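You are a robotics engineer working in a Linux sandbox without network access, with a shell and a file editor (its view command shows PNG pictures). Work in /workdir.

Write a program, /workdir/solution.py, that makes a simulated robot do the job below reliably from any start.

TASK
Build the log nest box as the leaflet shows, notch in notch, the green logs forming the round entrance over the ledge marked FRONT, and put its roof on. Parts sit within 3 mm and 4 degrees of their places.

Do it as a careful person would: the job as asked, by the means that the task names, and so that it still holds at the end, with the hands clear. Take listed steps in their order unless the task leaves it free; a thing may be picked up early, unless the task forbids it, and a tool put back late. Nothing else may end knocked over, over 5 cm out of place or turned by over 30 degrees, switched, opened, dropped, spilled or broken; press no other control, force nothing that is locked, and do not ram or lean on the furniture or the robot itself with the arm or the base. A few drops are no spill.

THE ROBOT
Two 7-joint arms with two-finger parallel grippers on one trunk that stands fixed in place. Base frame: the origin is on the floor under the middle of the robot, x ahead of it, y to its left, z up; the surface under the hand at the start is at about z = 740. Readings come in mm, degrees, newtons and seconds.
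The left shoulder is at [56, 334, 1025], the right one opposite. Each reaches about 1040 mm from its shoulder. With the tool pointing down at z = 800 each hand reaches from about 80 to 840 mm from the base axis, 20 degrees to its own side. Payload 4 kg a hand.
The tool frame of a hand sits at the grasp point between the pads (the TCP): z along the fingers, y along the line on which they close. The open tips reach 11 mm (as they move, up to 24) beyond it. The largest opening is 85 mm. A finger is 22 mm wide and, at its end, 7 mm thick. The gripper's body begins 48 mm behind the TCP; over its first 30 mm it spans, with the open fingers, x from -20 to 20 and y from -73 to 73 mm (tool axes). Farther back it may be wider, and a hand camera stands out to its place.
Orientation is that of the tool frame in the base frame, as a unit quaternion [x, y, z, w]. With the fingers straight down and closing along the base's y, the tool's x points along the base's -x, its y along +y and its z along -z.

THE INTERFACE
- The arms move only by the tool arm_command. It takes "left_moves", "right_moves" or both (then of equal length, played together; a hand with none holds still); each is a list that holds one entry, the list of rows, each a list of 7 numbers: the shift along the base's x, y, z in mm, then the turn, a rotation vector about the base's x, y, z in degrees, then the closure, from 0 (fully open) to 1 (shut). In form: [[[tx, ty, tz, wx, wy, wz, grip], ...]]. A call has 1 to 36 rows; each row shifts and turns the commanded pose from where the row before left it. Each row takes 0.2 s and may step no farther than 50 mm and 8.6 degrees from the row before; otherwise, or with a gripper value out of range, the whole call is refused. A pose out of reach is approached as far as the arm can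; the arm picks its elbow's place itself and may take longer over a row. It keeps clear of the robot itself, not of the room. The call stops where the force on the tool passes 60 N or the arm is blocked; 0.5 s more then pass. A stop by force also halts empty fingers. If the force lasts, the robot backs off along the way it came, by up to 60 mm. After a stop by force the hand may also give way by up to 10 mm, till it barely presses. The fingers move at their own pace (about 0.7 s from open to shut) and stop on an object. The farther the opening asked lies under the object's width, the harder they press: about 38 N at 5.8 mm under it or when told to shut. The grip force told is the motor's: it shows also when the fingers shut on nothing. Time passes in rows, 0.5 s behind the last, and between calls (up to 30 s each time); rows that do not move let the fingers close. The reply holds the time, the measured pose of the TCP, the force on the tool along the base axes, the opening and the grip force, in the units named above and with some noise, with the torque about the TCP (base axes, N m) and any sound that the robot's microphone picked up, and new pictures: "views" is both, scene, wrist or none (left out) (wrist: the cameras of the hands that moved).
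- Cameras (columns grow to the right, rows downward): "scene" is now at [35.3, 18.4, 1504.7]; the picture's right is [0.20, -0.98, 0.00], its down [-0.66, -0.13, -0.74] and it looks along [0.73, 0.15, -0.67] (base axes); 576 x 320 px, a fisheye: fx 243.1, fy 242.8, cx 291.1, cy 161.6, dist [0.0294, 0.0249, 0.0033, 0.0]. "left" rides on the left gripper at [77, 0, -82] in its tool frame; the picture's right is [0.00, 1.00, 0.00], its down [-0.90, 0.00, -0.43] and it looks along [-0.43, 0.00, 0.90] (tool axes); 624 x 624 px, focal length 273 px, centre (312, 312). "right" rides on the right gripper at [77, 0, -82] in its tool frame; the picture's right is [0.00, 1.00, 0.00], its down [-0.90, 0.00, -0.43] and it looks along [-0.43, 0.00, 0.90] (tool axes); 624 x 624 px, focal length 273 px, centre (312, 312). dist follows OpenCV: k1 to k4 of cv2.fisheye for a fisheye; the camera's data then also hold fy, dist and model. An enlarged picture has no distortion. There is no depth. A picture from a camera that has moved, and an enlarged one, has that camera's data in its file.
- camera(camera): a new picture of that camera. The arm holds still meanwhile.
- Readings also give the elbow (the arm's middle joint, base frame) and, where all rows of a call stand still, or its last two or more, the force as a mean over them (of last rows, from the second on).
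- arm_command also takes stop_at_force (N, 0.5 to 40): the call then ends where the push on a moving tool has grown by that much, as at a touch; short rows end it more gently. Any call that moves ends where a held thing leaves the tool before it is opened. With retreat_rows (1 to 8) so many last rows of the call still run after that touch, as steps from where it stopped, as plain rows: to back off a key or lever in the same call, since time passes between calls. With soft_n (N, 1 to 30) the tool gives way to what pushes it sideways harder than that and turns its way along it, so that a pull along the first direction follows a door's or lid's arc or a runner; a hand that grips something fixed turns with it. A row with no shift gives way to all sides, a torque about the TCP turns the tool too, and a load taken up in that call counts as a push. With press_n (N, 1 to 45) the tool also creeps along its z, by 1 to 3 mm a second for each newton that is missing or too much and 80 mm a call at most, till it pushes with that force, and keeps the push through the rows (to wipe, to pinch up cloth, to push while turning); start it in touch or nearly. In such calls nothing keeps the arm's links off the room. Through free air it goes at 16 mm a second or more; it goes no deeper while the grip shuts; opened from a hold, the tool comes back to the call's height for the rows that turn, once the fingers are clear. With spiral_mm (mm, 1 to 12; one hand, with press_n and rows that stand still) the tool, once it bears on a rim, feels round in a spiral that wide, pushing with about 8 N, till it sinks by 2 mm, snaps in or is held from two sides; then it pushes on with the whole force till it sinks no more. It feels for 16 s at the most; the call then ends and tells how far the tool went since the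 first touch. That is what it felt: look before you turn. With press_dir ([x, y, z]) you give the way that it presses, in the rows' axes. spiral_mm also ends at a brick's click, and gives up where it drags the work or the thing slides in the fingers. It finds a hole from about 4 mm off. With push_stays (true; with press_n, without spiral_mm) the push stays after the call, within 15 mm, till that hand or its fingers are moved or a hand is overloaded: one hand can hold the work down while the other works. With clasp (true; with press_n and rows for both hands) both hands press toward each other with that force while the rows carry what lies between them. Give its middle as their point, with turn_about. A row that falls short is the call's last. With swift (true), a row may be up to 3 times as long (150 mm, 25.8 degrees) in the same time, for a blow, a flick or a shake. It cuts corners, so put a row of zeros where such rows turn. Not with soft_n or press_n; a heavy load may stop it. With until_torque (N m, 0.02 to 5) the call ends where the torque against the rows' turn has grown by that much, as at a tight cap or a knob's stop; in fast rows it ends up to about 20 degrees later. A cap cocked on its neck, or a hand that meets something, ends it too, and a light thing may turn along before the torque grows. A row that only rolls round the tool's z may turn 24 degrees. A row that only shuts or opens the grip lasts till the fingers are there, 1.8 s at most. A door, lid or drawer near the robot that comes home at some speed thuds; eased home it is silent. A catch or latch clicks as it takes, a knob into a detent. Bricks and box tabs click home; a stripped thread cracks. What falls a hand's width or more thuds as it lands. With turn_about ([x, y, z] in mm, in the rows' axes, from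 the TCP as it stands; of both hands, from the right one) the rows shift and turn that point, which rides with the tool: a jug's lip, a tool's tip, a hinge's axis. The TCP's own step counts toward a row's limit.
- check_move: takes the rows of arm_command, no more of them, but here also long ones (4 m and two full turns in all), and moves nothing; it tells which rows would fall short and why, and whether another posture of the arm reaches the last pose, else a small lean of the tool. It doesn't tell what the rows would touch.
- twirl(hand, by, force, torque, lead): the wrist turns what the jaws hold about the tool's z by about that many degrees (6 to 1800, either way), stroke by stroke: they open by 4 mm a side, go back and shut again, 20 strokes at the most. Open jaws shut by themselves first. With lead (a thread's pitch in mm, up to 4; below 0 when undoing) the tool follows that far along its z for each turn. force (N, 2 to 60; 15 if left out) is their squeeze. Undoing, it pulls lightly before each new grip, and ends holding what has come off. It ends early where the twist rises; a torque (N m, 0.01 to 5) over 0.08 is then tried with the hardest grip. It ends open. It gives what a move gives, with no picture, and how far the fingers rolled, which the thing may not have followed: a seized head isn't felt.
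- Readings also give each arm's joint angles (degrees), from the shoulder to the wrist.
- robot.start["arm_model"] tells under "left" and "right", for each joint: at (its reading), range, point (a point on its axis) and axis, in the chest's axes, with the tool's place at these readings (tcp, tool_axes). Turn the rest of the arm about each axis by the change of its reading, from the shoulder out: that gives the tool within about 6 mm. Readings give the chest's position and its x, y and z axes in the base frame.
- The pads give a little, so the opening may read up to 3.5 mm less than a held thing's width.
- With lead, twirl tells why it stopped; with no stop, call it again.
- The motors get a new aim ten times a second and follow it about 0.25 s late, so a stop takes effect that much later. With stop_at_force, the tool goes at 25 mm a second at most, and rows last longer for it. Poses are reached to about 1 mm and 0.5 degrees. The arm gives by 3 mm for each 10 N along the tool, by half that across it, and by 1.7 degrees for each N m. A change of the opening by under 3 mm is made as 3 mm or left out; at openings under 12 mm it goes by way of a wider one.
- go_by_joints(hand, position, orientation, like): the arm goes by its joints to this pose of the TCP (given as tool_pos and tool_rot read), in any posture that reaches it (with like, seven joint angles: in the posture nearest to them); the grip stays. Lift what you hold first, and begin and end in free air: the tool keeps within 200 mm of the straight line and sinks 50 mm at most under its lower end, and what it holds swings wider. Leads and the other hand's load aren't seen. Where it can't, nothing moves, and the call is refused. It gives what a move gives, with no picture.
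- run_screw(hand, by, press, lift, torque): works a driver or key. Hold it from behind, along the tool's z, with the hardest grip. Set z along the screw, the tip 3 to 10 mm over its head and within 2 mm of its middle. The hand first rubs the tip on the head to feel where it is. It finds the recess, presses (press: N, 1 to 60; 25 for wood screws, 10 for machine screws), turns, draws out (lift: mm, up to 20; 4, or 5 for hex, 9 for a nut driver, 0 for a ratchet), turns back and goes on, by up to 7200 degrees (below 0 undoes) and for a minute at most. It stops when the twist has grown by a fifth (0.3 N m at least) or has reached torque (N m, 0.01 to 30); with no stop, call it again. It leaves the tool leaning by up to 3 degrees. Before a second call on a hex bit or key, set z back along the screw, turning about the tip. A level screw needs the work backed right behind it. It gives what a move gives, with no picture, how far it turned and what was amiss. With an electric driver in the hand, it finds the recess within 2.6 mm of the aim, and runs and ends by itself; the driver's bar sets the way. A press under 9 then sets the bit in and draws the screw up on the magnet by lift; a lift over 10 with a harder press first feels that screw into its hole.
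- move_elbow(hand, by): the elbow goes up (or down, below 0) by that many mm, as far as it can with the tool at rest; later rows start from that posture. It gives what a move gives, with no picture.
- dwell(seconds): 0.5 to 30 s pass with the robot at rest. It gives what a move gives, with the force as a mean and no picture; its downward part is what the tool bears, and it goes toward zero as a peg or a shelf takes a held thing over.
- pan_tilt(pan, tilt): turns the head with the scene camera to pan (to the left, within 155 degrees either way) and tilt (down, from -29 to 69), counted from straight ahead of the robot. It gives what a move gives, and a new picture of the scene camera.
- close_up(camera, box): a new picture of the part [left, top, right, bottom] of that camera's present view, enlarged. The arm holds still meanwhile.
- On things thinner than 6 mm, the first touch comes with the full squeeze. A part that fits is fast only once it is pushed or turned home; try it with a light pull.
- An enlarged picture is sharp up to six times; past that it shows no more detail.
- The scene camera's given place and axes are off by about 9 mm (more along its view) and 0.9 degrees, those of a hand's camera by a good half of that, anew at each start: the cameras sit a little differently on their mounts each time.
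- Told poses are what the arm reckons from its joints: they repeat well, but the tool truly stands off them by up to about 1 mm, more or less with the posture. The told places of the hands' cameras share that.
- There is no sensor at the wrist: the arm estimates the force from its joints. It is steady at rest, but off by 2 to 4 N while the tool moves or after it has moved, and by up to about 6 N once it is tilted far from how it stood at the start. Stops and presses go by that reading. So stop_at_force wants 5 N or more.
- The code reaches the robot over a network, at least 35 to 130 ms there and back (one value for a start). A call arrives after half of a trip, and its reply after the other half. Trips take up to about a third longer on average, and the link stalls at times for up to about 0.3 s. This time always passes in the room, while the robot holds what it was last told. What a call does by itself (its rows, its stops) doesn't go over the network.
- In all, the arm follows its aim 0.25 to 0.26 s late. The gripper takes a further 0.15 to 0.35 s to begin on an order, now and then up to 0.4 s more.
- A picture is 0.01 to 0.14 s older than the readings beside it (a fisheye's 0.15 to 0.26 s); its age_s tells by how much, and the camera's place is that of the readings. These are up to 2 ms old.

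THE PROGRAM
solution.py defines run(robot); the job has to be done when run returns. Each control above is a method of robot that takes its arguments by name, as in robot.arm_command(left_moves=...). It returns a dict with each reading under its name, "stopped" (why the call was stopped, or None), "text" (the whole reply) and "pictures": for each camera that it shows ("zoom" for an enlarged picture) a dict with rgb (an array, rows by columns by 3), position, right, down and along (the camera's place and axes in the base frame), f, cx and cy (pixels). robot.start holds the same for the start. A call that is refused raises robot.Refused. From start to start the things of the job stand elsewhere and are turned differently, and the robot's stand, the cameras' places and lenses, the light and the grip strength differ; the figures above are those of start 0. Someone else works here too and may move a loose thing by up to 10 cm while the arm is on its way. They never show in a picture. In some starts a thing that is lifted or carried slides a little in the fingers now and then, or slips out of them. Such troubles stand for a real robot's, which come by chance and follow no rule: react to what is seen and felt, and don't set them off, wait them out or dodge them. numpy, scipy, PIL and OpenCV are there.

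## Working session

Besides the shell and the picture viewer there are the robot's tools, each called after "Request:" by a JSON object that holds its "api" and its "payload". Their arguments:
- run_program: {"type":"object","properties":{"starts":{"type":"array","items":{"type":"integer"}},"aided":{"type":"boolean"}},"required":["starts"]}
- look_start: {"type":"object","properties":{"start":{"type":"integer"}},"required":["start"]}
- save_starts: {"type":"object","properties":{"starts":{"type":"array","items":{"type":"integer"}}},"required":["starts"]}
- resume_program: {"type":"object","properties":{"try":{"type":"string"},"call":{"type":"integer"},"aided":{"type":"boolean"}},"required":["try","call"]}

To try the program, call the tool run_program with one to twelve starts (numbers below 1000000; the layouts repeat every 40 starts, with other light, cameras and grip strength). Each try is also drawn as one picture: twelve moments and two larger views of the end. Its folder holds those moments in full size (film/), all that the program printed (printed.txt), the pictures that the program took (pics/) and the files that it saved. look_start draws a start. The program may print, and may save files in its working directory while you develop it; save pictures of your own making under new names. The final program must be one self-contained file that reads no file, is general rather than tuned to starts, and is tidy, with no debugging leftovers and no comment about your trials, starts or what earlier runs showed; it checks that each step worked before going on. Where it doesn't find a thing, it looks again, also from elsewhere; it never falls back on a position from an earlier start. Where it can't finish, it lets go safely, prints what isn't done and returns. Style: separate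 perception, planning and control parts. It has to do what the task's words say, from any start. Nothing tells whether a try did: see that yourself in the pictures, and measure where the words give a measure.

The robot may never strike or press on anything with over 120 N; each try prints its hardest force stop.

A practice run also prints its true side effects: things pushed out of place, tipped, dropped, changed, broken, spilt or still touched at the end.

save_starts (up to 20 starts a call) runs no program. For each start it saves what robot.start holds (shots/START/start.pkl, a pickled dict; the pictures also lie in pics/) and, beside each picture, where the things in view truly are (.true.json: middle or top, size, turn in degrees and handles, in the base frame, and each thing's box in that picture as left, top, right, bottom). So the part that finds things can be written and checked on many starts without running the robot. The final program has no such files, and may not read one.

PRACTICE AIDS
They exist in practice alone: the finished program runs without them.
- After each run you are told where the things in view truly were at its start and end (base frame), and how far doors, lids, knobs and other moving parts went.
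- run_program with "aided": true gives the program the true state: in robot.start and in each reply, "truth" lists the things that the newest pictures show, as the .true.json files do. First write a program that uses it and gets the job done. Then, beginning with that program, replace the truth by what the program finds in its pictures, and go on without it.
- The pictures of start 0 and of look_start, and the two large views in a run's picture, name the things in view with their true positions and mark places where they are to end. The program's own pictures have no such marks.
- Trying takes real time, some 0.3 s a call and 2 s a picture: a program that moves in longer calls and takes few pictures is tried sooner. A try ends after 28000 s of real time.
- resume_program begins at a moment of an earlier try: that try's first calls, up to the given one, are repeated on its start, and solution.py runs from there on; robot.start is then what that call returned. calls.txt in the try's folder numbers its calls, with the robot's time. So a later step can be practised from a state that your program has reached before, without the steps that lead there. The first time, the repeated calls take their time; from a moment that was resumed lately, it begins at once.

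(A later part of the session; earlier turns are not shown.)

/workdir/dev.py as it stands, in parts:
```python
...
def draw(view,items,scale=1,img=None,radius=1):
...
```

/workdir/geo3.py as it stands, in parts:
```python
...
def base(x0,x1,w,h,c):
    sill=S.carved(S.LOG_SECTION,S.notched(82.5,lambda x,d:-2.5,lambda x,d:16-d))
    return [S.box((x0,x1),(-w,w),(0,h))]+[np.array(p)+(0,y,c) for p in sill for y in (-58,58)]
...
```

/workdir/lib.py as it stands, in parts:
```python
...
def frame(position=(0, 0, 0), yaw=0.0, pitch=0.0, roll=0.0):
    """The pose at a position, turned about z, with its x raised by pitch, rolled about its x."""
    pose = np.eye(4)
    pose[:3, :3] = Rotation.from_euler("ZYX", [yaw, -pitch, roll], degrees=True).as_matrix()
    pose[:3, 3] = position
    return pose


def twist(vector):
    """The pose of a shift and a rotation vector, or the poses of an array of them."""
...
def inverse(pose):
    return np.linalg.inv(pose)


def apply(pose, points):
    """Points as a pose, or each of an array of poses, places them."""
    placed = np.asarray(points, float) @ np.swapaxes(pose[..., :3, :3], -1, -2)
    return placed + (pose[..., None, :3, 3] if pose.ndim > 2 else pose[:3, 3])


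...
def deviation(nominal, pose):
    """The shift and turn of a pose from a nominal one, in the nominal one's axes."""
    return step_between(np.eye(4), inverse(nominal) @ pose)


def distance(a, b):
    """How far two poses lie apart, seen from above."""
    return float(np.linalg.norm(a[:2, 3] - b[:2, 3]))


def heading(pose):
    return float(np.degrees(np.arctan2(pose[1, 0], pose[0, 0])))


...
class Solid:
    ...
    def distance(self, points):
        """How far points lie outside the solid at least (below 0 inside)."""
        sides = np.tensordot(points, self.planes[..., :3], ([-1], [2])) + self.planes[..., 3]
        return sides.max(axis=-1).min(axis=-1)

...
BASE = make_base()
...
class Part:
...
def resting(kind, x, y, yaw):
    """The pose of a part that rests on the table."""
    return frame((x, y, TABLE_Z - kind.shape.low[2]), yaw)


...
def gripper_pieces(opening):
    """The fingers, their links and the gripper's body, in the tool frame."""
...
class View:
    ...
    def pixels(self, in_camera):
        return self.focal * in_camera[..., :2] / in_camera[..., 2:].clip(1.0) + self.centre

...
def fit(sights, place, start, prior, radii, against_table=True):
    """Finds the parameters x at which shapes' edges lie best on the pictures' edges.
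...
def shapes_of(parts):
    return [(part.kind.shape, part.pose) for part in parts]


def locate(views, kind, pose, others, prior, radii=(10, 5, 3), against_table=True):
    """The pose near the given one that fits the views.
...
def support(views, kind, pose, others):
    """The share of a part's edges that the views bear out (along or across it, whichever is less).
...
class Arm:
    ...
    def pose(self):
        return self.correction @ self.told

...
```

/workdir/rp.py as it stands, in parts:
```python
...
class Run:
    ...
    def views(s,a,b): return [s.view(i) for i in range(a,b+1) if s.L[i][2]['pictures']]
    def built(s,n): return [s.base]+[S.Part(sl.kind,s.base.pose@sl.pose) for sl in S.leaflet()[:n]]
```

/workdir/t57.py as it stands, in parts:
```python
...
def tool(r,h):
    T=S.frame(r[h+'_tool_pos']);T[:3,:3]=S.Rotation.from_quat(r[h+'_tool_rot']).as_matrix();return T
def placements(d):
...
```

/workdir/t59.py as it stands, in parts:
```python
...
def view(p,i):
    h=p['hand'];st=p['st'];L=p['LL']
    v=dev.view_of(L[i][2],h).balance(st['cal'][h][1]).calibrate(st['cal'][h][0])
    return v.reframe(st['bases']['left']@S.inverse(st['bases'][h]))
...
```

View /workdir/pics/a.png

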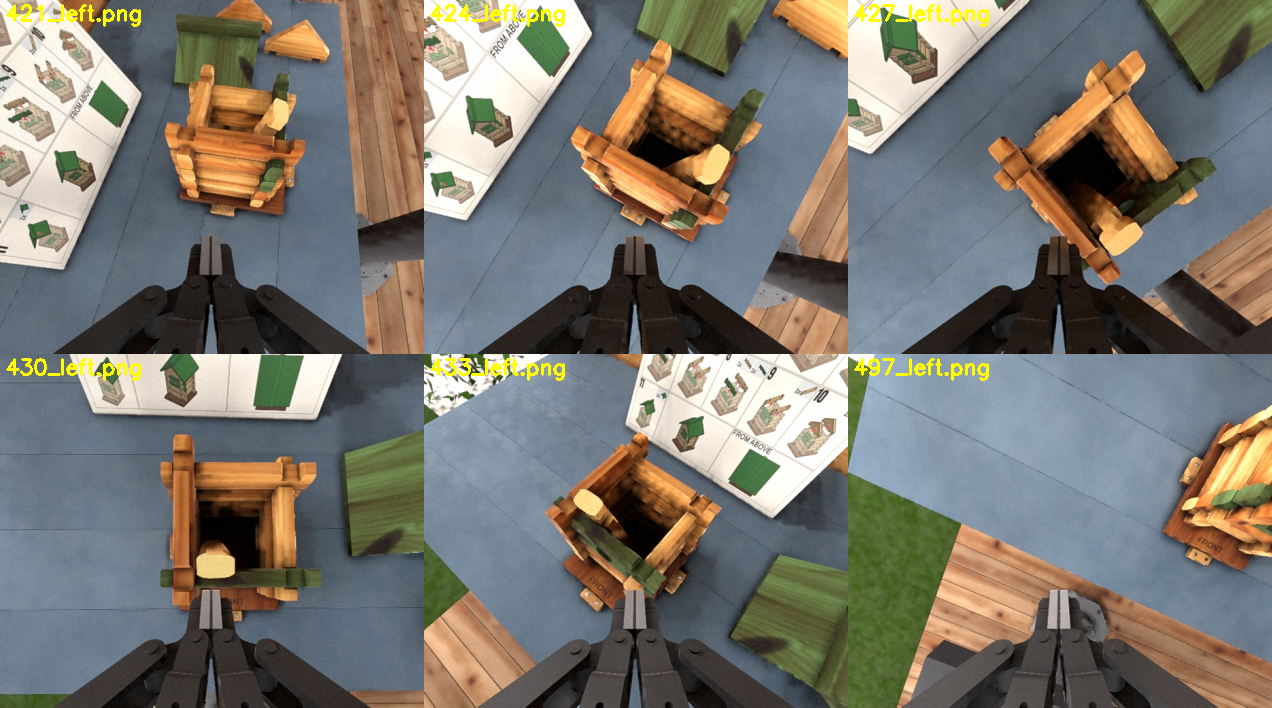

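```bash
cd /workdir && cat > t62.py <<'E'
"""true base position, from logs of known place in the same views"""
import sys,glob,pickle,rp,dev,lib as S,numpy as np
np.set_printoptions(suppress=True,precision=2,linewidth=220,floatmode='fixed',sign=' ')
def truth(r):
    t=r.get('truth') or [];return t['things'] if isinstance(t,dict) else t
out={}
for d in sorted(glob.glob(f'runs/{sys.argv[1]}')):
    r=rp.Run(d);res=[]
    grid=np.array([round((r.base.pose[0,3]-15)/50)*50+15,round(r.base.pose[1,3]/50)*50])
    for i in range(1,26):
        if not r.L[i][2]['pictures']: continue
        if any('stop_at_force' in r.L[k][1] for k in range(1,i)): break
        v=r.view(i)
        logs=[S.Part(S.WALL,S.resting(S.WALL,*x['centre'][:2],x['yaw'])) for x in truth(r.L[i][2]) if x['name']!='gable' and abs(x['centre'][2]-756)<.6]
        allp=logs+[r.base]
        logs=[p for p in logs if S.distance(p.pose,r.base.pose)<330 and (S.support([v],S.WALL,p.pose,[q for q in allp if q is not p]) or 0)>0.35]
        if len(logs)<3 or (S.support([v],S.BASE,r.base.pose,logs) or 0)<0.55: continue
        parts=[r.base]+logs;n=len(logs)
        sights=[(v,q.kind.shape,S.shapes_of([o for o in allp if o is not q])) for q in parts]
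        def place(x):
            cam=S.inverse(v.camera@S.twist(x[:6]))
            return [cam@S.frame((x[6+3*k],x[7+3*k],0))@q.pose@S.frame(yaw=x[8+3*k]) for k,q in enumerate(parts)]
        x=S.fit(sights,place,np.zeros(9+3*n),[2,2,2,.3,.3,.3,5,5,1]+[.3,.3,.3]*n,(5,3,3))
        res.append(r.base.pose[:2,3]+x[6:8]-grid)
    res=np.array(res);print(d[5:],grid,'est',{h[0]:c[1][:3]-(*grid,740) for h,c in r.cal.items()},len(res),'true',np.median(res,0),res.std(0),flush=True)
    out[d]=grid+np.median(res,0)
pickle.dump(out,open('truebase.pkl','wb'))
E
python3 t62.py "02[14]_*"
```

```text
021_start80 [ 665  100] est {'l': array([ 0.40, -0.20, -0.20]), 'r': array([-1.00,  0.20,  1.00])} 18 true [-0.07  0.19] [ 0.25  0.41]
021_start83 [ 715    0] est {'l': array([ 1.00,  1.10, -0.50]), 'r': array([ 1.00, -0.50,  0.00])} 17 true [-0.20 -0.04] [ 0.43  0.40]
021_start85 [715 -50] est {'l': array([ 0.70, -0.80, -0.80]), 'r': array([-0.70, -0.20, -0.10])} 17 true [-0.00 -0.22] [ 0.38  0.38]
021_start87 [ 715 -100] est {'l': array([ 0.50, -0.40, -0.70]), 'r': array([-0.40,  1.20,  0.00])} 20 true [-0.03 -0.11] [ 0.30  0.34]
021_start89 [ 665    0] est {'l': array([ 0.70, -0.10, -0.30]), 'r': array([ 0.20, -1.40, -0.10])} 19 true [-0.00 -0.19] [ 0.34  0.27]
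021_start90 [665 -50] est {'l': array([ 0.00,  0.30, -0.60]), 'r': array([-0.10,  0.20,  0.40])} 21 true [ 0.11  0.34] [ 0.25  0.25]
021_start92 [ 665    0] est {'l': array([-0.40, -1.50,  0.10]), 'r': array([ 0.20, -1.40, -0.90])} 18 true [ 0.04 -0.34] [ 0.29  0.32]
021_start94 [ 665    0] est {'l': array([-1.10,  0.70, -1.10]), 'r': array([ 1.20,  0.50, -0.10])} 20 true [-0.30  0.29] [ 0.27  0.22]
024_start120 [ 665  100] est {'l': array([ 0.70,  0.60, -0.80]), 'r': array([-0.10, -0.50,  0.20])} 18 true [-0.03  0.10] [ 0.26  0.25]
024_start121 [ 665   50] est {'l': array([-0.20, -0.60, -0.50]), 'r': array([ 0.30,  0.60, -0.20])} 19 true [-0.35 -0.18] [ 0.23  0.27]
024_start122 [ 715   50] est {'l': array([ 1.30, -0.50, -0.80]), 'r': array([ 0.70, -0.30, -0.60])} 13 true [ 0.23 -0.25] [ 0.36  0.45]
024_start123 [ 715    0] est {'l': array([-0.40, -0.30, -1.10]), 'r': array([ 0.30,  0.60,  0.00])} 21 true [-0.17 -0.20] [ 0.37  0.25]
024_start124 [ 665  100] est {'l': array([ 0.70, -0.50, -1.20]), 'r': array([-1.20, -1.70,  0.20])} 15 true [ 0.12 -0.18] [ 0.35  0.54]
024_start125 [715 -50] est {'l': array([ 0.70, -0.30, -0.30]), 'r': array([-1.50, -0.40, -0.60])} 20 true [ 0.28 -0.19] [ 0.28  0.23]
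024_start7 [ 715 -100] est {'l': array([-0.20,  0.00, -2.30]), 'r': array([ 0.60, -1.10, -0.30])} 12 true [-0.04 -0.09] [ 0.21  0.12]
024_start80 [ 665  100] est {'l': array([ 0.30,  0.00, -0.30]), 'r': array([-1.10,  0.20,  1.10])} 17 true [-0.00  0.15] [ 0.29  0.35]
```

```bash
cd /workdir && cat > t61.py <<'E'
import sys,rp,dev,lib as S,numpy as np
np.set_printoptions(suppress=True,precision=2,linewidth=220,floatmode='fixed',sign=' ')
r=rp.Run('runs/024_start7')
V=r.views(190,205);print([(v.call,v.hand) for v in V])
for v in V[::3]:
    b=r.built(11)
    print(v.call,S.heading(v.tool),S.deviation(r.base.pose,S.locate([v],S.BASE,r.base.pose,b[1:],(3,3,2,.01,.01,1),(6,4,3))),[S.deviation(r.base.pose@S.frame(S.apply(S.inverse(r.base.pose),q.pose[:3,3])),S.locate([v],q.kind,q.pose,[o for o in b if o is not q],(2,2,2,1,1,1),(4,3),False))[:3] for q in b[-3:]])
ims=[dev.draw(v,[(S.BASE.shape,r.base.pose,S.shapes_of(r.built(11)[1:]) if v.call>100 else [])],2,radius=.6)[100:800,250:1000] for v in [r.view(11),r.view(12),V[3],V[9]]]
dev.grid(ims,2)
E
python3 t61.py
```

```text
[(191, 'right'), (192, 'right'), (193, 'right'), (194, 'right'), (195, 'right'), (196, 'right'), (197, 'right'), (198, 'right'), (199, 'right'), (200, 'right'), (201, 'right'), (202, 'right'), (203, 'right'), (204, 'right'), (205, 'right')]
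191 -40.25505368570664 [ 0.90 -0.82  0.33  0.00 -0.00 -0.14] [array([ 1.45, -0.75,  1.44]), array([ 2.00, -0.11,  0.38]), array([ 2.33, -0.86,  0.39])]
194 -0.10634860589780304 [ 0.99 -0.20  0.60 -0.00  0.00 -0.06] [array([ 1.43, -0.89,  0.44]), array([ 1.98, -0.07, -0.36]), array([ 1.53, -0.35,  0.68])]
197 40.08225913441397 [ 1.69  0.02  1.22 -0.00 -0.00 -0.14] [array([ 1.17, -0.46, -0.11]), array([ 1.18,  0.32, -0.38]), array([ 1.48,  0.19, -0.09])]
200 59.98950478044215 [ 0.77 -0.29  0.16 -0.00  0.00  0.18] [array([ 1.07, -0.78, -0.14]), array([ 1.61,  0.90, -1.23]), array([ 1.58,  0.09, -0.50])]
203 80.01858580042148 [ 1.08 -1.26 -0.28 -0.00 -0.00 -0.16] [array([ 1.34, -1.80, -0.61]), array([ 1.49, -0.75, -0.89]), array([ 1.60, -0.94, -0.82])]
```

View /workdir/pics/a.png

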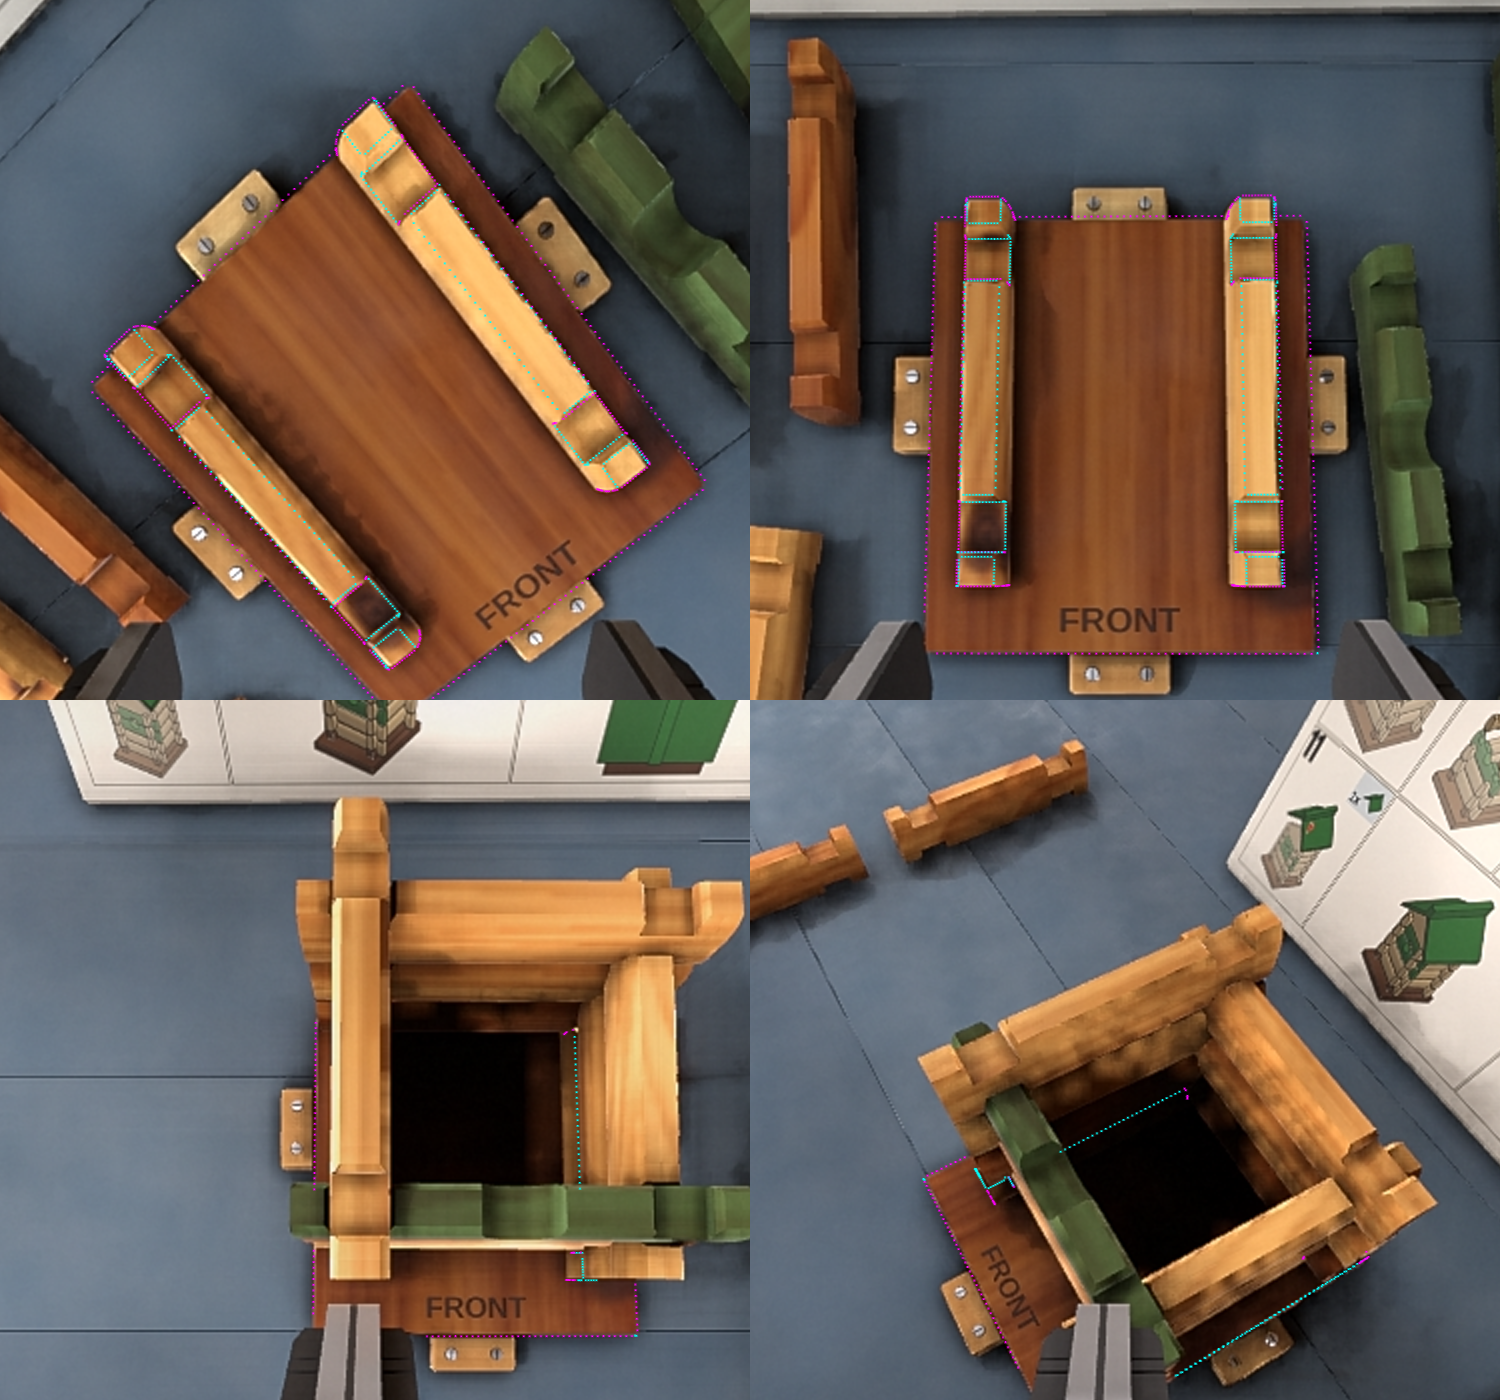

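```bash
cd /workdir && cat > t63.py <<'E'
"""per-placement data set: views and truths"""
from t57 import *
import dev,collections
def truth(r):
    t=r.get('truth') or [];return t['things'] if isinstance(t,dict) else t
KIND=dict(wall=S.WALL,up=S.HOLE_UP,down=S.HOLE_DOWN,gable=S.GABLE,roof=S.ROOF)
def samples(d):
    P=list(placements(d))
    for p in P:
        L=p['L'];h=p['hand']
        if p['kind'] in('gable','roof'): continue
        p['grip']=g=max(i for i in range(p['hover']) if L[i][2]['pictures'])
        if len(L[g][1][h+'_moves'][0])!=1: continue
        p['low']=max(i for i in range(g) if L[i][2]['pictures'])
        for k,c in (('pick',g),('hov',p['hover'])):
            T=tool(L[c][2],h);t=min(truth(L[c][2]),key=lambda x:np.linalg.norm(np.array(x['centre'])-T[:3,3]+(0,0,15)))
            a=S.frame(T[:3,3],S.heading(T));p[k]=S.apply(S.inverse(a),t['centre']);p[k+'T']=T;p[k+'true']=t
        goal=p['true']@p['slot'].pose
        e=np.array(p['hovtrue']['centre'])-goal[:3,3]-p['R']@p['hoverdev']
        A=S.frame(yaw=S.heading(p['hovT']))[:3,:3]
        p['eh']=A.T@e;p['A']=A
        p['B']=A.T@(p['st']['bases'][h][:3,3]-p['true'][:3,3])
        p['assumed']=p['hov']-(p['eh']-p['B'])
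        if abs(p['eh']).max()<6: yield p
if __name__=='__main__':
    for d in sorted(glob.glob(f'runs/{sys.argv[1]}*')):
        print(d)
        for p in sorted(samples(d),key=lambda p:(p['hand'],round(p['yaw']/90))):
            print('  ',p['hand'][0],f"{p['yaw']:4.0f} pitch {np.degrees(np.arcsin(p['pickT'][2,0])):3.0f}",'e',p['eh'],'B',p['B'][:2],'pick-assumed',p['pick']-p['assumed'],'hov-pick',p['hov']-p['pick'],'looks',*[x[:2] for x in p['looks'][-2:]])
E
python3 t63.py "024_start7"; python3 t63.py 024_start125;  python3 t63.py 024_start120
```

```text
runs/024_start7
   l  -90 pitch  20 e [ 1.60  0.49 -0.20] B [ 0.01 -0.24] pick-assumed [ 2.00  0.20 -0.00] hov-pick [-0.41  0.54 -0.20] looks [-1.00 -0.30] [-0.30 -0.70]
   l  -90 pitch  20 e [ 1.50  0.40 -0.20] B [ 0.01 -0.24] pick-assumed [ 1.88  0.33 -0.00] hov-pick [-0.39  0.31 -0.20] looks [-0.30  1.00] [-0.40 -0.70]
   l  -90 pitch  20 e [ 1.40  1.90 -0.30] B [ 0.01 -0.24] pick-assumed [ 1.38  1.56 -0.00] hov-pick [ 0.01  0.58 -0.30] looks [ 1.00 -0.00] [-3.00 -0.20]
   l   -0 pitch  10 e [ 1.80  0.70  0.40] B [-0.24 -0.01] pick-assumed [ 2.30  1.07 -0.00] hov-pick [-0.26 -0.36  0.40] looks [-1.20 -0.20] [-0.50 -0.30]
   l    0 pitch  20 e [ 1.20  0.29 -0.10] B [-0.24 -0.01] pick-assumed [ 2.07  0.44 -0.00] hov-pick [-0.62 -0.13 -0.10] looks [-0.70 -0.50] [-0.60 -0.00]
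   l    0 pitch  20 e [ 1.20  0.69 -0.20] B [-0.24 -0.01] pick-assumed [ 1.54  0.59 -0.10] hov-pick [-0.10  0.12 -0.10] looks [-0.90 -0.10] [-0.20  0.90]
   l   -0 pitch  20 e [ 1.90  0.51  0.00] B [-0.24 -0.01] pick-assumed [ 1.53  0.07  0.00] hov-pick [ 0.61  0.45  0.00] looks [-1.00 -0.30] [-0.10 -0.40]
   r    0 pitch  10 e [-1.21 -2.19 -0.10] B [ 0.59 -1.14] pick-assumed [-1.29 -0.28  0.00] hov-pick [-0.52 -0.78 -0.10] looks [ 0.00  0.20] [-0.10 -0.30]
   r    0 pitch  10 e [-0.40 -1.20  0.40] B [ 0.60 -1.14] pick-assumed [-0.70  0.42  0.00] hov-pick [-0.30 -0.48  0.40] looks [-0.30  0.30] [ 0.00 -0.70]
   r   -0 pitch  10 e [-0.51 -1.30  0.50] B [ 0.59 -1.14] pick-assumed [-1.19 -0.14 -0.00] hov-pick [ 0.09 -0.02  0.50] looks [ 0.30 -0.00] [-0.50 -0.90]
   r    0 pitch  10 e [-0.50 -0.70 -0.20] B [ 0.60 -1.14] pick-assumed [-0.90 -0.36 -0.00] hov-pick [-0.20  0.80 -0.20] looks [ 0.30 -0.50] [ 0.00 -0.30]
   r   92 pitch  30 e [-2.73 -1.02 -0.10] B [-1.15 -0.57] pick-assumed [-0.25  0.74  0.00] hov-pick [-1.33 -1.20 -0.10] looks [-1.10  0.30] [ 0.70  0.20]
   r   93 pitch  38 e [-3.08  0.62  0.00] B [-1.16 -0.56] pick-assumed [-0.75  1.64 -0.10] hov-pick [-1.17 -0.47  0.10] looks [ 0.10  0.20] [-0.10 -1.00]
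   r   93 pitch  38 e [-3.52 -0.59  0.80] B [-1.15 -0.56] pick-assumed [-1.11  1.39 -0.00] hov-pick [-1.26 -1.42  0.80] looks [-0.50  0.00] [ 0.50  0.30]
   r   93 pitch  45 e [-3.38  0.51  0.40] B [-1.17 -0.53] pick-assumed [-0.44  1.38 -0.00] hov-pick [-1.77 -0.35  0.40] looks [-0.10  0.40] [-0.10  0.50]
   r   90 pitch  10 e [-3.10 -0.99  0.50] B [-1.14 -0.59] pick-assumed [-1.57  0.34  0.00] hov-pick [-0.39 -0.73  0.50] looks [ 0.50  1.20] [-1.10 -1.50]
runs/024_start125
   l  -90 pitch  20 e [ 1.10  0.60 -0.30] B [ 0.28  0.71] pick-assumed [-0.46 -0.37  0.00] hov-pick [ 1.28  0.26 -0.30] looks [ 0.40 -0.40] [-0.60 -0.10]
   l  -90 pitch  10 e [ 1.20 -1.30  0.50] B [ 0.28  0.71] pick-assumed [ 1.07 -1.22 -0.00] hov-pick [-0.14 -0.79  0.50] looks [-0.10  0.40] [-0.30  0.40]
   l    0 pitch  20 e [-0.60 -0.51 -0.30] B [ 0.71 -0.27] pick-assumed [-0.50 -0.39 -0.00] hov-pick [-0.81  0.16 -0.30] looks [ 0.30  0.30] [-0.20  0.50]
   l    0 pitch  20 e [-0.40 -0.30  0.40] B [ 0.71 -0.28] pick-assumed [-0.40  0.03  0.00] hov-pick [-0.71 -0.05  0.40] looks [-0.10  0.40] [-0.00  0.20]
   l    0 pitch  20 e [-0.40 -0.10 -0.30] B [ 0.71 -0.28] pick-assumed [-0.73 -0.07 -0.20] hov-pick [-0.38  0.25 -0.10] looks [ 0.00 -0.10] [ 0.10  0.20]
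   l   -0 pitch  10 e [ 0.30 -0.00 -0.30] B [ 0.71 -0.28] pick-assumed [-0.81 -0.51  0.00] hov-pick [ 0.40  0.79 -0.30] looks [-0.20  0.50] [-0.10  0.00]
   r    0 pitch  10 e [ 1.00 -0.50 -0.50] B [-1.45 -0.38] pick-assumed [ 2.35  0.14  0.00] hov-pick [ 0.10 -0.26 -0.50] looks [-0.60 -0.00] [-0.00 -0.30]
   r    0 pitch  20 e [ 0.60 -0.10  0.30] B [-1.45 -0.37] pick-assumed [ 1.85  0.04  0.00] hov-pick [ 0.20  0.24  0.30] looks [-0.60  0.20] [ 0.00 -0.70]
   r    0 pitch  20 e [ 0.10 -1.00 -0.40] B [-1.46 -0.37] pick-assumed [ 2.06  0.04  0.00] hov-pick [-0.50 -0.67 -0.40] looks [-0.50 -0.20] [-0.40  0.60]
   r    0 pitch  10 e [ 0.80 -0.90  0.20] B [-1.45 -0.38] pick-assumed [ 2.16 -0.21 -0.00] hov-pick [ 0.10 -0.31  0.20] looks [-0.20  0.30] [-0.20 -0.60]
   r   92 pitch  30 e [ 1.66  1.85 -0.20] B [-0.33  1.47] pick-assumed [ 2.42  2.42  0.00] hov-pick [-0.43 -2.03 -0.20] looks [-0.50 -0.10] [-0.20 -0.90]
   r   92 pitch  38 e [ 1.29  1.84  0.60] B [-0.31  1.47] pick-assumed [ 2.51  3.00 -0.00] hov-pick [-0.92 -2.63  0.60] looks [-0.50 -0.10] [-0.10  0.10]
   r   90 pitch   0 e [ 0.09  2.00 -0.10] B [-0.38  1.45] pick-assumed [ 1.84 -0.13 -0.00] hov-pick [-1.37  0.68 -0.10] looks [-0.40  0.00] [ 0.10 -1.30]
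   r   93 pitch  45 e [ 1.42  2.33  0.20] B [-0.30  1.47] pick-assumed [ 1.95  1.52  1.00] hov-pick [-0.24 -0.66 -0.80] looks [-0.40 -0.20] [ 0.50 -0.10]
   r   94 pitch  52 e [ 1.28  1.33 -0.70] B [-0.28  1.47] pick-assumed [ 2.67  1.68 -0.10] hov-pick [-1.10 -1.83 -0.60] looks [-1.00  0.00] [-0.40  0.30]
   r   90 pitch  10 e [ 0.69  2.00  0.20] B [-0.38  1.45] pick-assumed [ 1.58 -0.49  0.00] hov-pick [-0.51  1.04  0.20] looks [-0.20  0.40] [-0.10 -1.30]
runs/024_start120
   l  -90 pitch  20 e [-1.40  0.90  0.80] B [-0.62  0.72] pick-assumed [-1.28  0.12  0.00] hov-pick [ 0.50  0.07  0.80] looks [-0.00 -0.30] [ 0.30 -0.20]
   l  -90 pitch  20 e [-1.00  1.50  0.40] B [-0.62  0.72] pick-assumed [-0.87  0.12 -0.00] hov-pick [ 0.49  0.67  0.40] looks [ 0.30 -0.30] [-0.20  0.60]
   l  -90 pitch  20 e [-3.40  2.40  0.20] B [-0.62  0.72] pick-assumed [-2.76  0.58 -0.00] hov-pick [-0.02  1.10  0.20] looks [ 0.80 -0.10] [-0.30  0.10]
   l  -90 pitch  10 e [ 0.71  3.20 -1.50] B [-0.62  0.72] pick-assumed [ 0.33  1.96  1.10] hov-pick [ 1.00  0.52 -2.60] looks [ 0.20  0.10] [ 0.00 -0.50]
   l  -90 pitch  20 e [-1.20  2.40  0.70] B [-0.62  0.72] pick-assumed [-2.08  0.94  2.50] hov-pick [ 1.50  0.74 -1.80] looks [ 0.20 -0.30] [ 0.20 -0.40]
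   l    0 pitch   0 e [-0.81  1.00 -0.00] B [ 0.72  0.62] pick-assumed [-0.92  0.16 -0.00] hov-pick [-0.61  0.22  0.00] looks [ 0.30 -0.10] [ 0.10 -0.50]
   l    0 pitch  -0 e [-1.00  0.30  0.20] B [ 0.72  0.62] pick-assumed [-1.34 -0.22  0.00] hov-pick [-0.38 -0.10  0.20] looks [ 0.30  0.10] [ 0.10  0.20]
   l    0 pitch   0 e [-0.50  0.30  0.00] B [ 0.72  0.62] pick-assumed [-0.82 -0.02  0.00] hov-pick [-0.40 -0.31  0.00] looks [ 0.20 -0.20] [-0.30 -0.40]
   l   -0 pitch  10 e [ 0.40  0.90 -0.50] B [ 0.72  0.62] pick-assumed [-0.62  0.46 -0.00] hov-pick [ 0.30 -0.18 -0.50] looks [ 0.20  0.20] [ 0.00  0.30]
   r   -0 pitch  20 e [ 0.11  0.90  0.20] B [-0.14 -0.47] pick-assumed [ 0.36  1.42 -0.00] hov-pick [-0.11 -0.05  0.20] looks [-0.40 -0.40] [ 0.40 -0.50]
   r   -0 pitch  10 e [-1.00  0.80  0.60] B [-0.13 -0.47] pick-assumed [-0.62  0.84  0.10] hov-pick [-0.25  0.42  0.50] looks [-0.10 -0.40] [-0.30 -0.80]
   r   90 pitch  20 e [-0.29  1.80 -0.10] B [-0.47  0.14] pick-assumed [ 0.22  1.63 -0.00] hov-pick [-0.04  0.04 -0.10] looks [-0.00 -0.50] [-0.20 -1.30]
   r   90 pitch  10 e [-0.30  1.50  0.70] B [-0.47  0.14] pick-assumed [-0.56  0.65 -0.00] hov-pick [ 0.73  0.71  0.70] looks [-0.50  0.10] [-0.20 -1.90]
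   r   90 pitch  10 e [-0.80  2.20 -0.20] B [-0.47  0.14] pick-assumed [-1.08  1.06 -0.40] hov-pick [ 0.75  1.01  0.20] looks [ 0.10 -0.20] [ 0.00 -1.60]
   r   90 pitch  10 e [ 0.69  2.10  0.00] B [-0.47  0.13] pick-assumed [ 0.46  1.76  0.10] hov-pick [ 0.69  0.21 -0.10] looks [-0.20 -0.10] [-0.40 -0.90]
```

```bash
cd /workdir && cat > t64.py <<'E'
import sys,rp,dev,lib as S,numpy as np,cv2
r=rp.Run('runs/024_start7')
ims=[]
for i,(x0,y0) in ((4,(140,350)),(4,(370,350)),(194,(255,350)),(27,(255,350))):
    v=r.view(i);print(i,r.L[i][2][v.hand+'_gripper_width'])
    w=r.L[i][2][v.hand+'_gripper_width'];P=S.gripper_pieces(w)
    im=dev.draw(v,[],6)
    for piece in (P[2],P[5]):
        px=(v.pixels(S.apply(S.inverse(v.camera)@v.tool,piece))+.5)*6-.5
        for p in px: cv2.circle(im,tuple(np.int32(p.round()).tolist()),3,(255,0,255),-1)
    ims.append(im[y0*6:(y0+130)*6,x0*6:(x0+115)*6])
dev.grid(ims,2)
E
python3 t64.py
```

```text
4 85.2
4 85.2
194 0.0Traceback (most recent call last):
  File "/workdir/t64.py", line 5, in <module>
    v=r.view(i);print(i,r.L[i][2][v.hand+'_gripper_width'])
  File "/workdir/rp.py", line 18, in view
    h=h or [c for c in s.L[i][2]['pictures'] if c!='scene'][0]
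           ~~~~~~~~~~~~~~~~~~~~~~~~~~~~~~~~~~~~~~~~~~~~~~~~^^^
IndexError: list index out of range
```

View /workdir/pics/a.png

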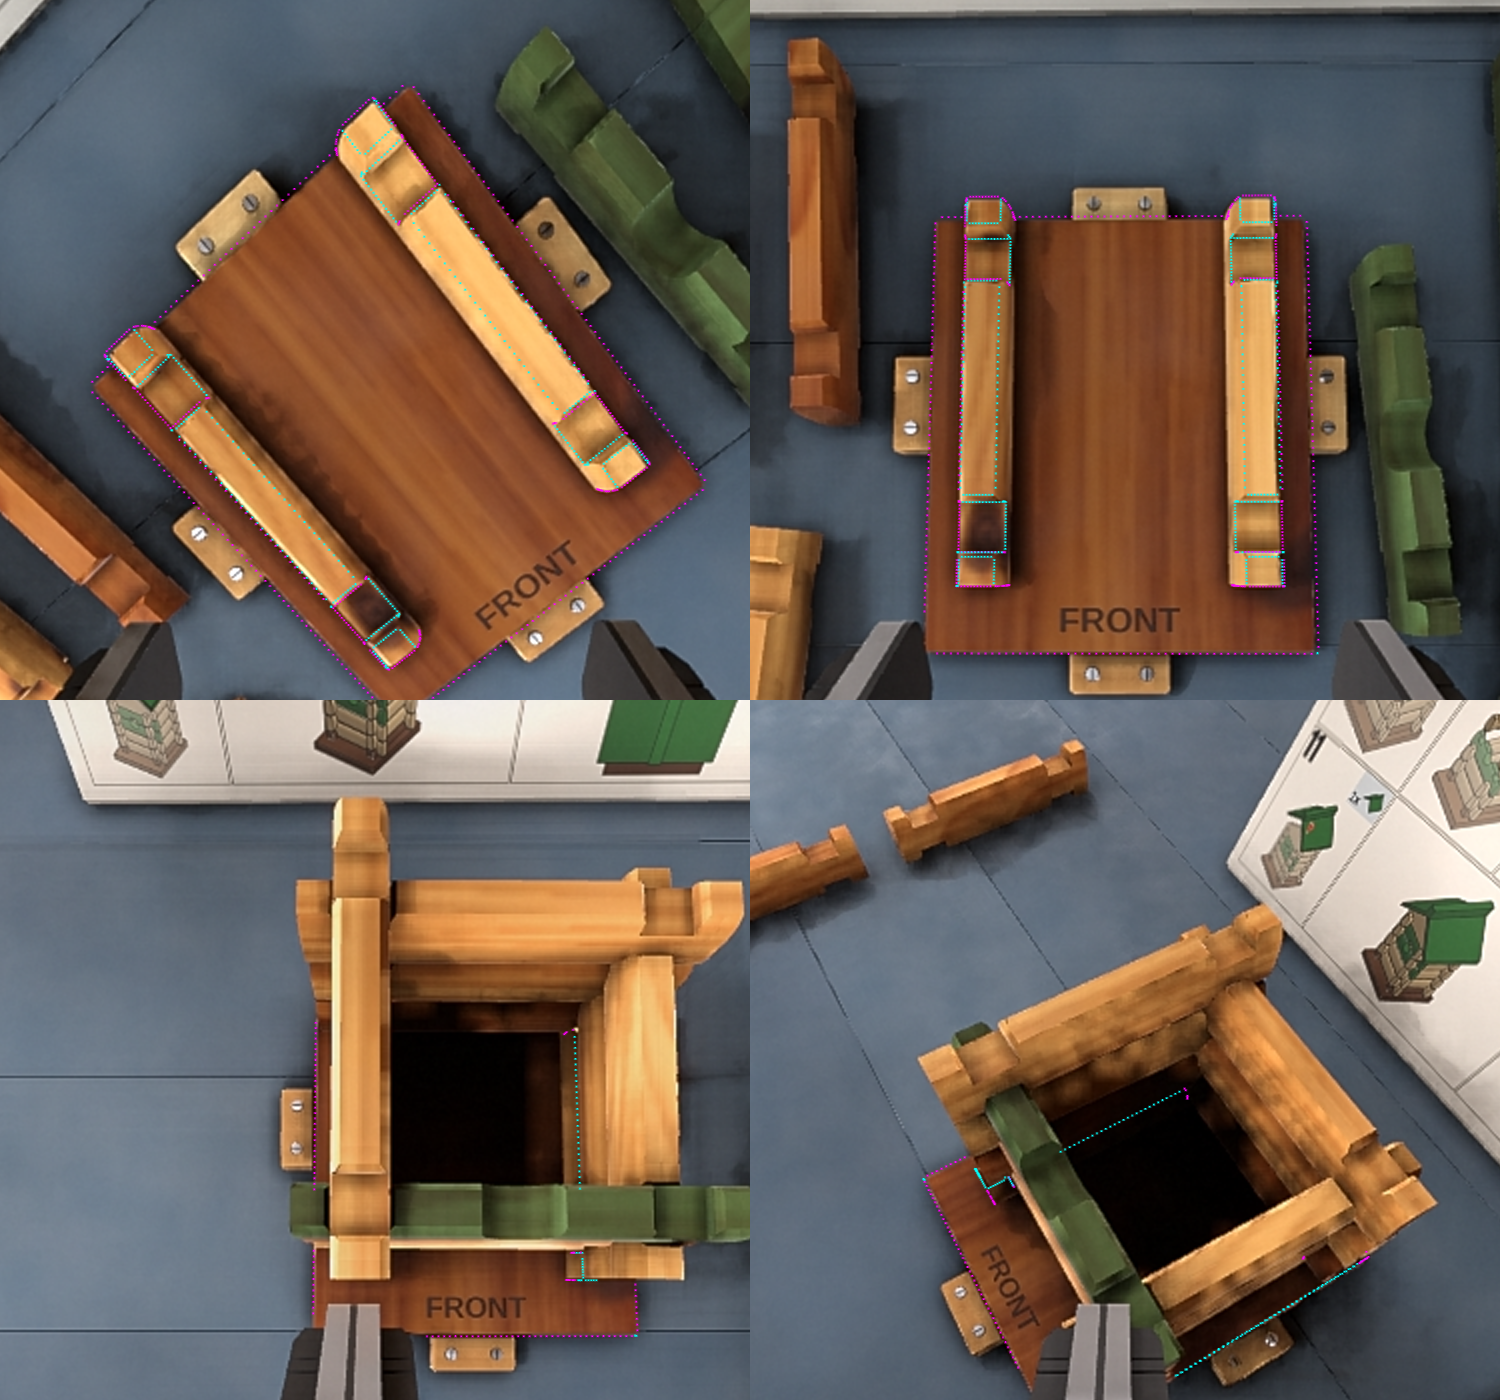

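```bash
cd /workdir && ls && cp -r src src_b4 && wc -l src/*.py
```

```text
build.sh
cal0.npy
cal0.py
cal007.pkl
col.py
dev.py
devtail.py
e1.py
ev.sh
ev2.sh
geo1.py
geo2.py
geo3.py
geo4.py
geo5.py
h.pkl
hov.py
hov2.py
lib.py
mont.py
mv.py
o.pkl
o.txt
ortho0.py
pairs.pkl
parts007.pkl
pics
rect.py
resume.py
rp.py
runs
shots
sit0.pkl
sit48.pkl
solution.py
src
src_b1
src_b2
src_b3
src_ctx2
src_ctx3
start0
strip.py
sub.py
t1.py
t10.py
t11.py
t12.py
t13.py
t14.py
t15.py
t16.py
t17.py
t18.py
t19.py
t2.py
t20.py
t21.py
t22.py
t3.py
t30.py
t31.py
t32.py
t33.py
t34.py
t35.py
t4.py
t40.py
t41.py
t42.py
t43.py
t44.py
t45.py
t46.py
t5.py
t50.py
t51.py
t52.py
t53.py
t54.py
t55.py
t56.py
t57.py
t58.py
t59.py
t6.py
t60.py
t61.py
t62.py
t63.py
t64.py
t7.py
t8.py
t9.py
test_drop.py
test_stereo.py
test_turn.py
tri.py
truebase.pkl
    19 src/0_head.py
   179 src/1_geometry.py
   197 src/2_kit.py
   574 src/3_perception.py
   502 src/4_planning.py
   185 src/5_control.py
   415 src/6_job.py
  2071 total
```

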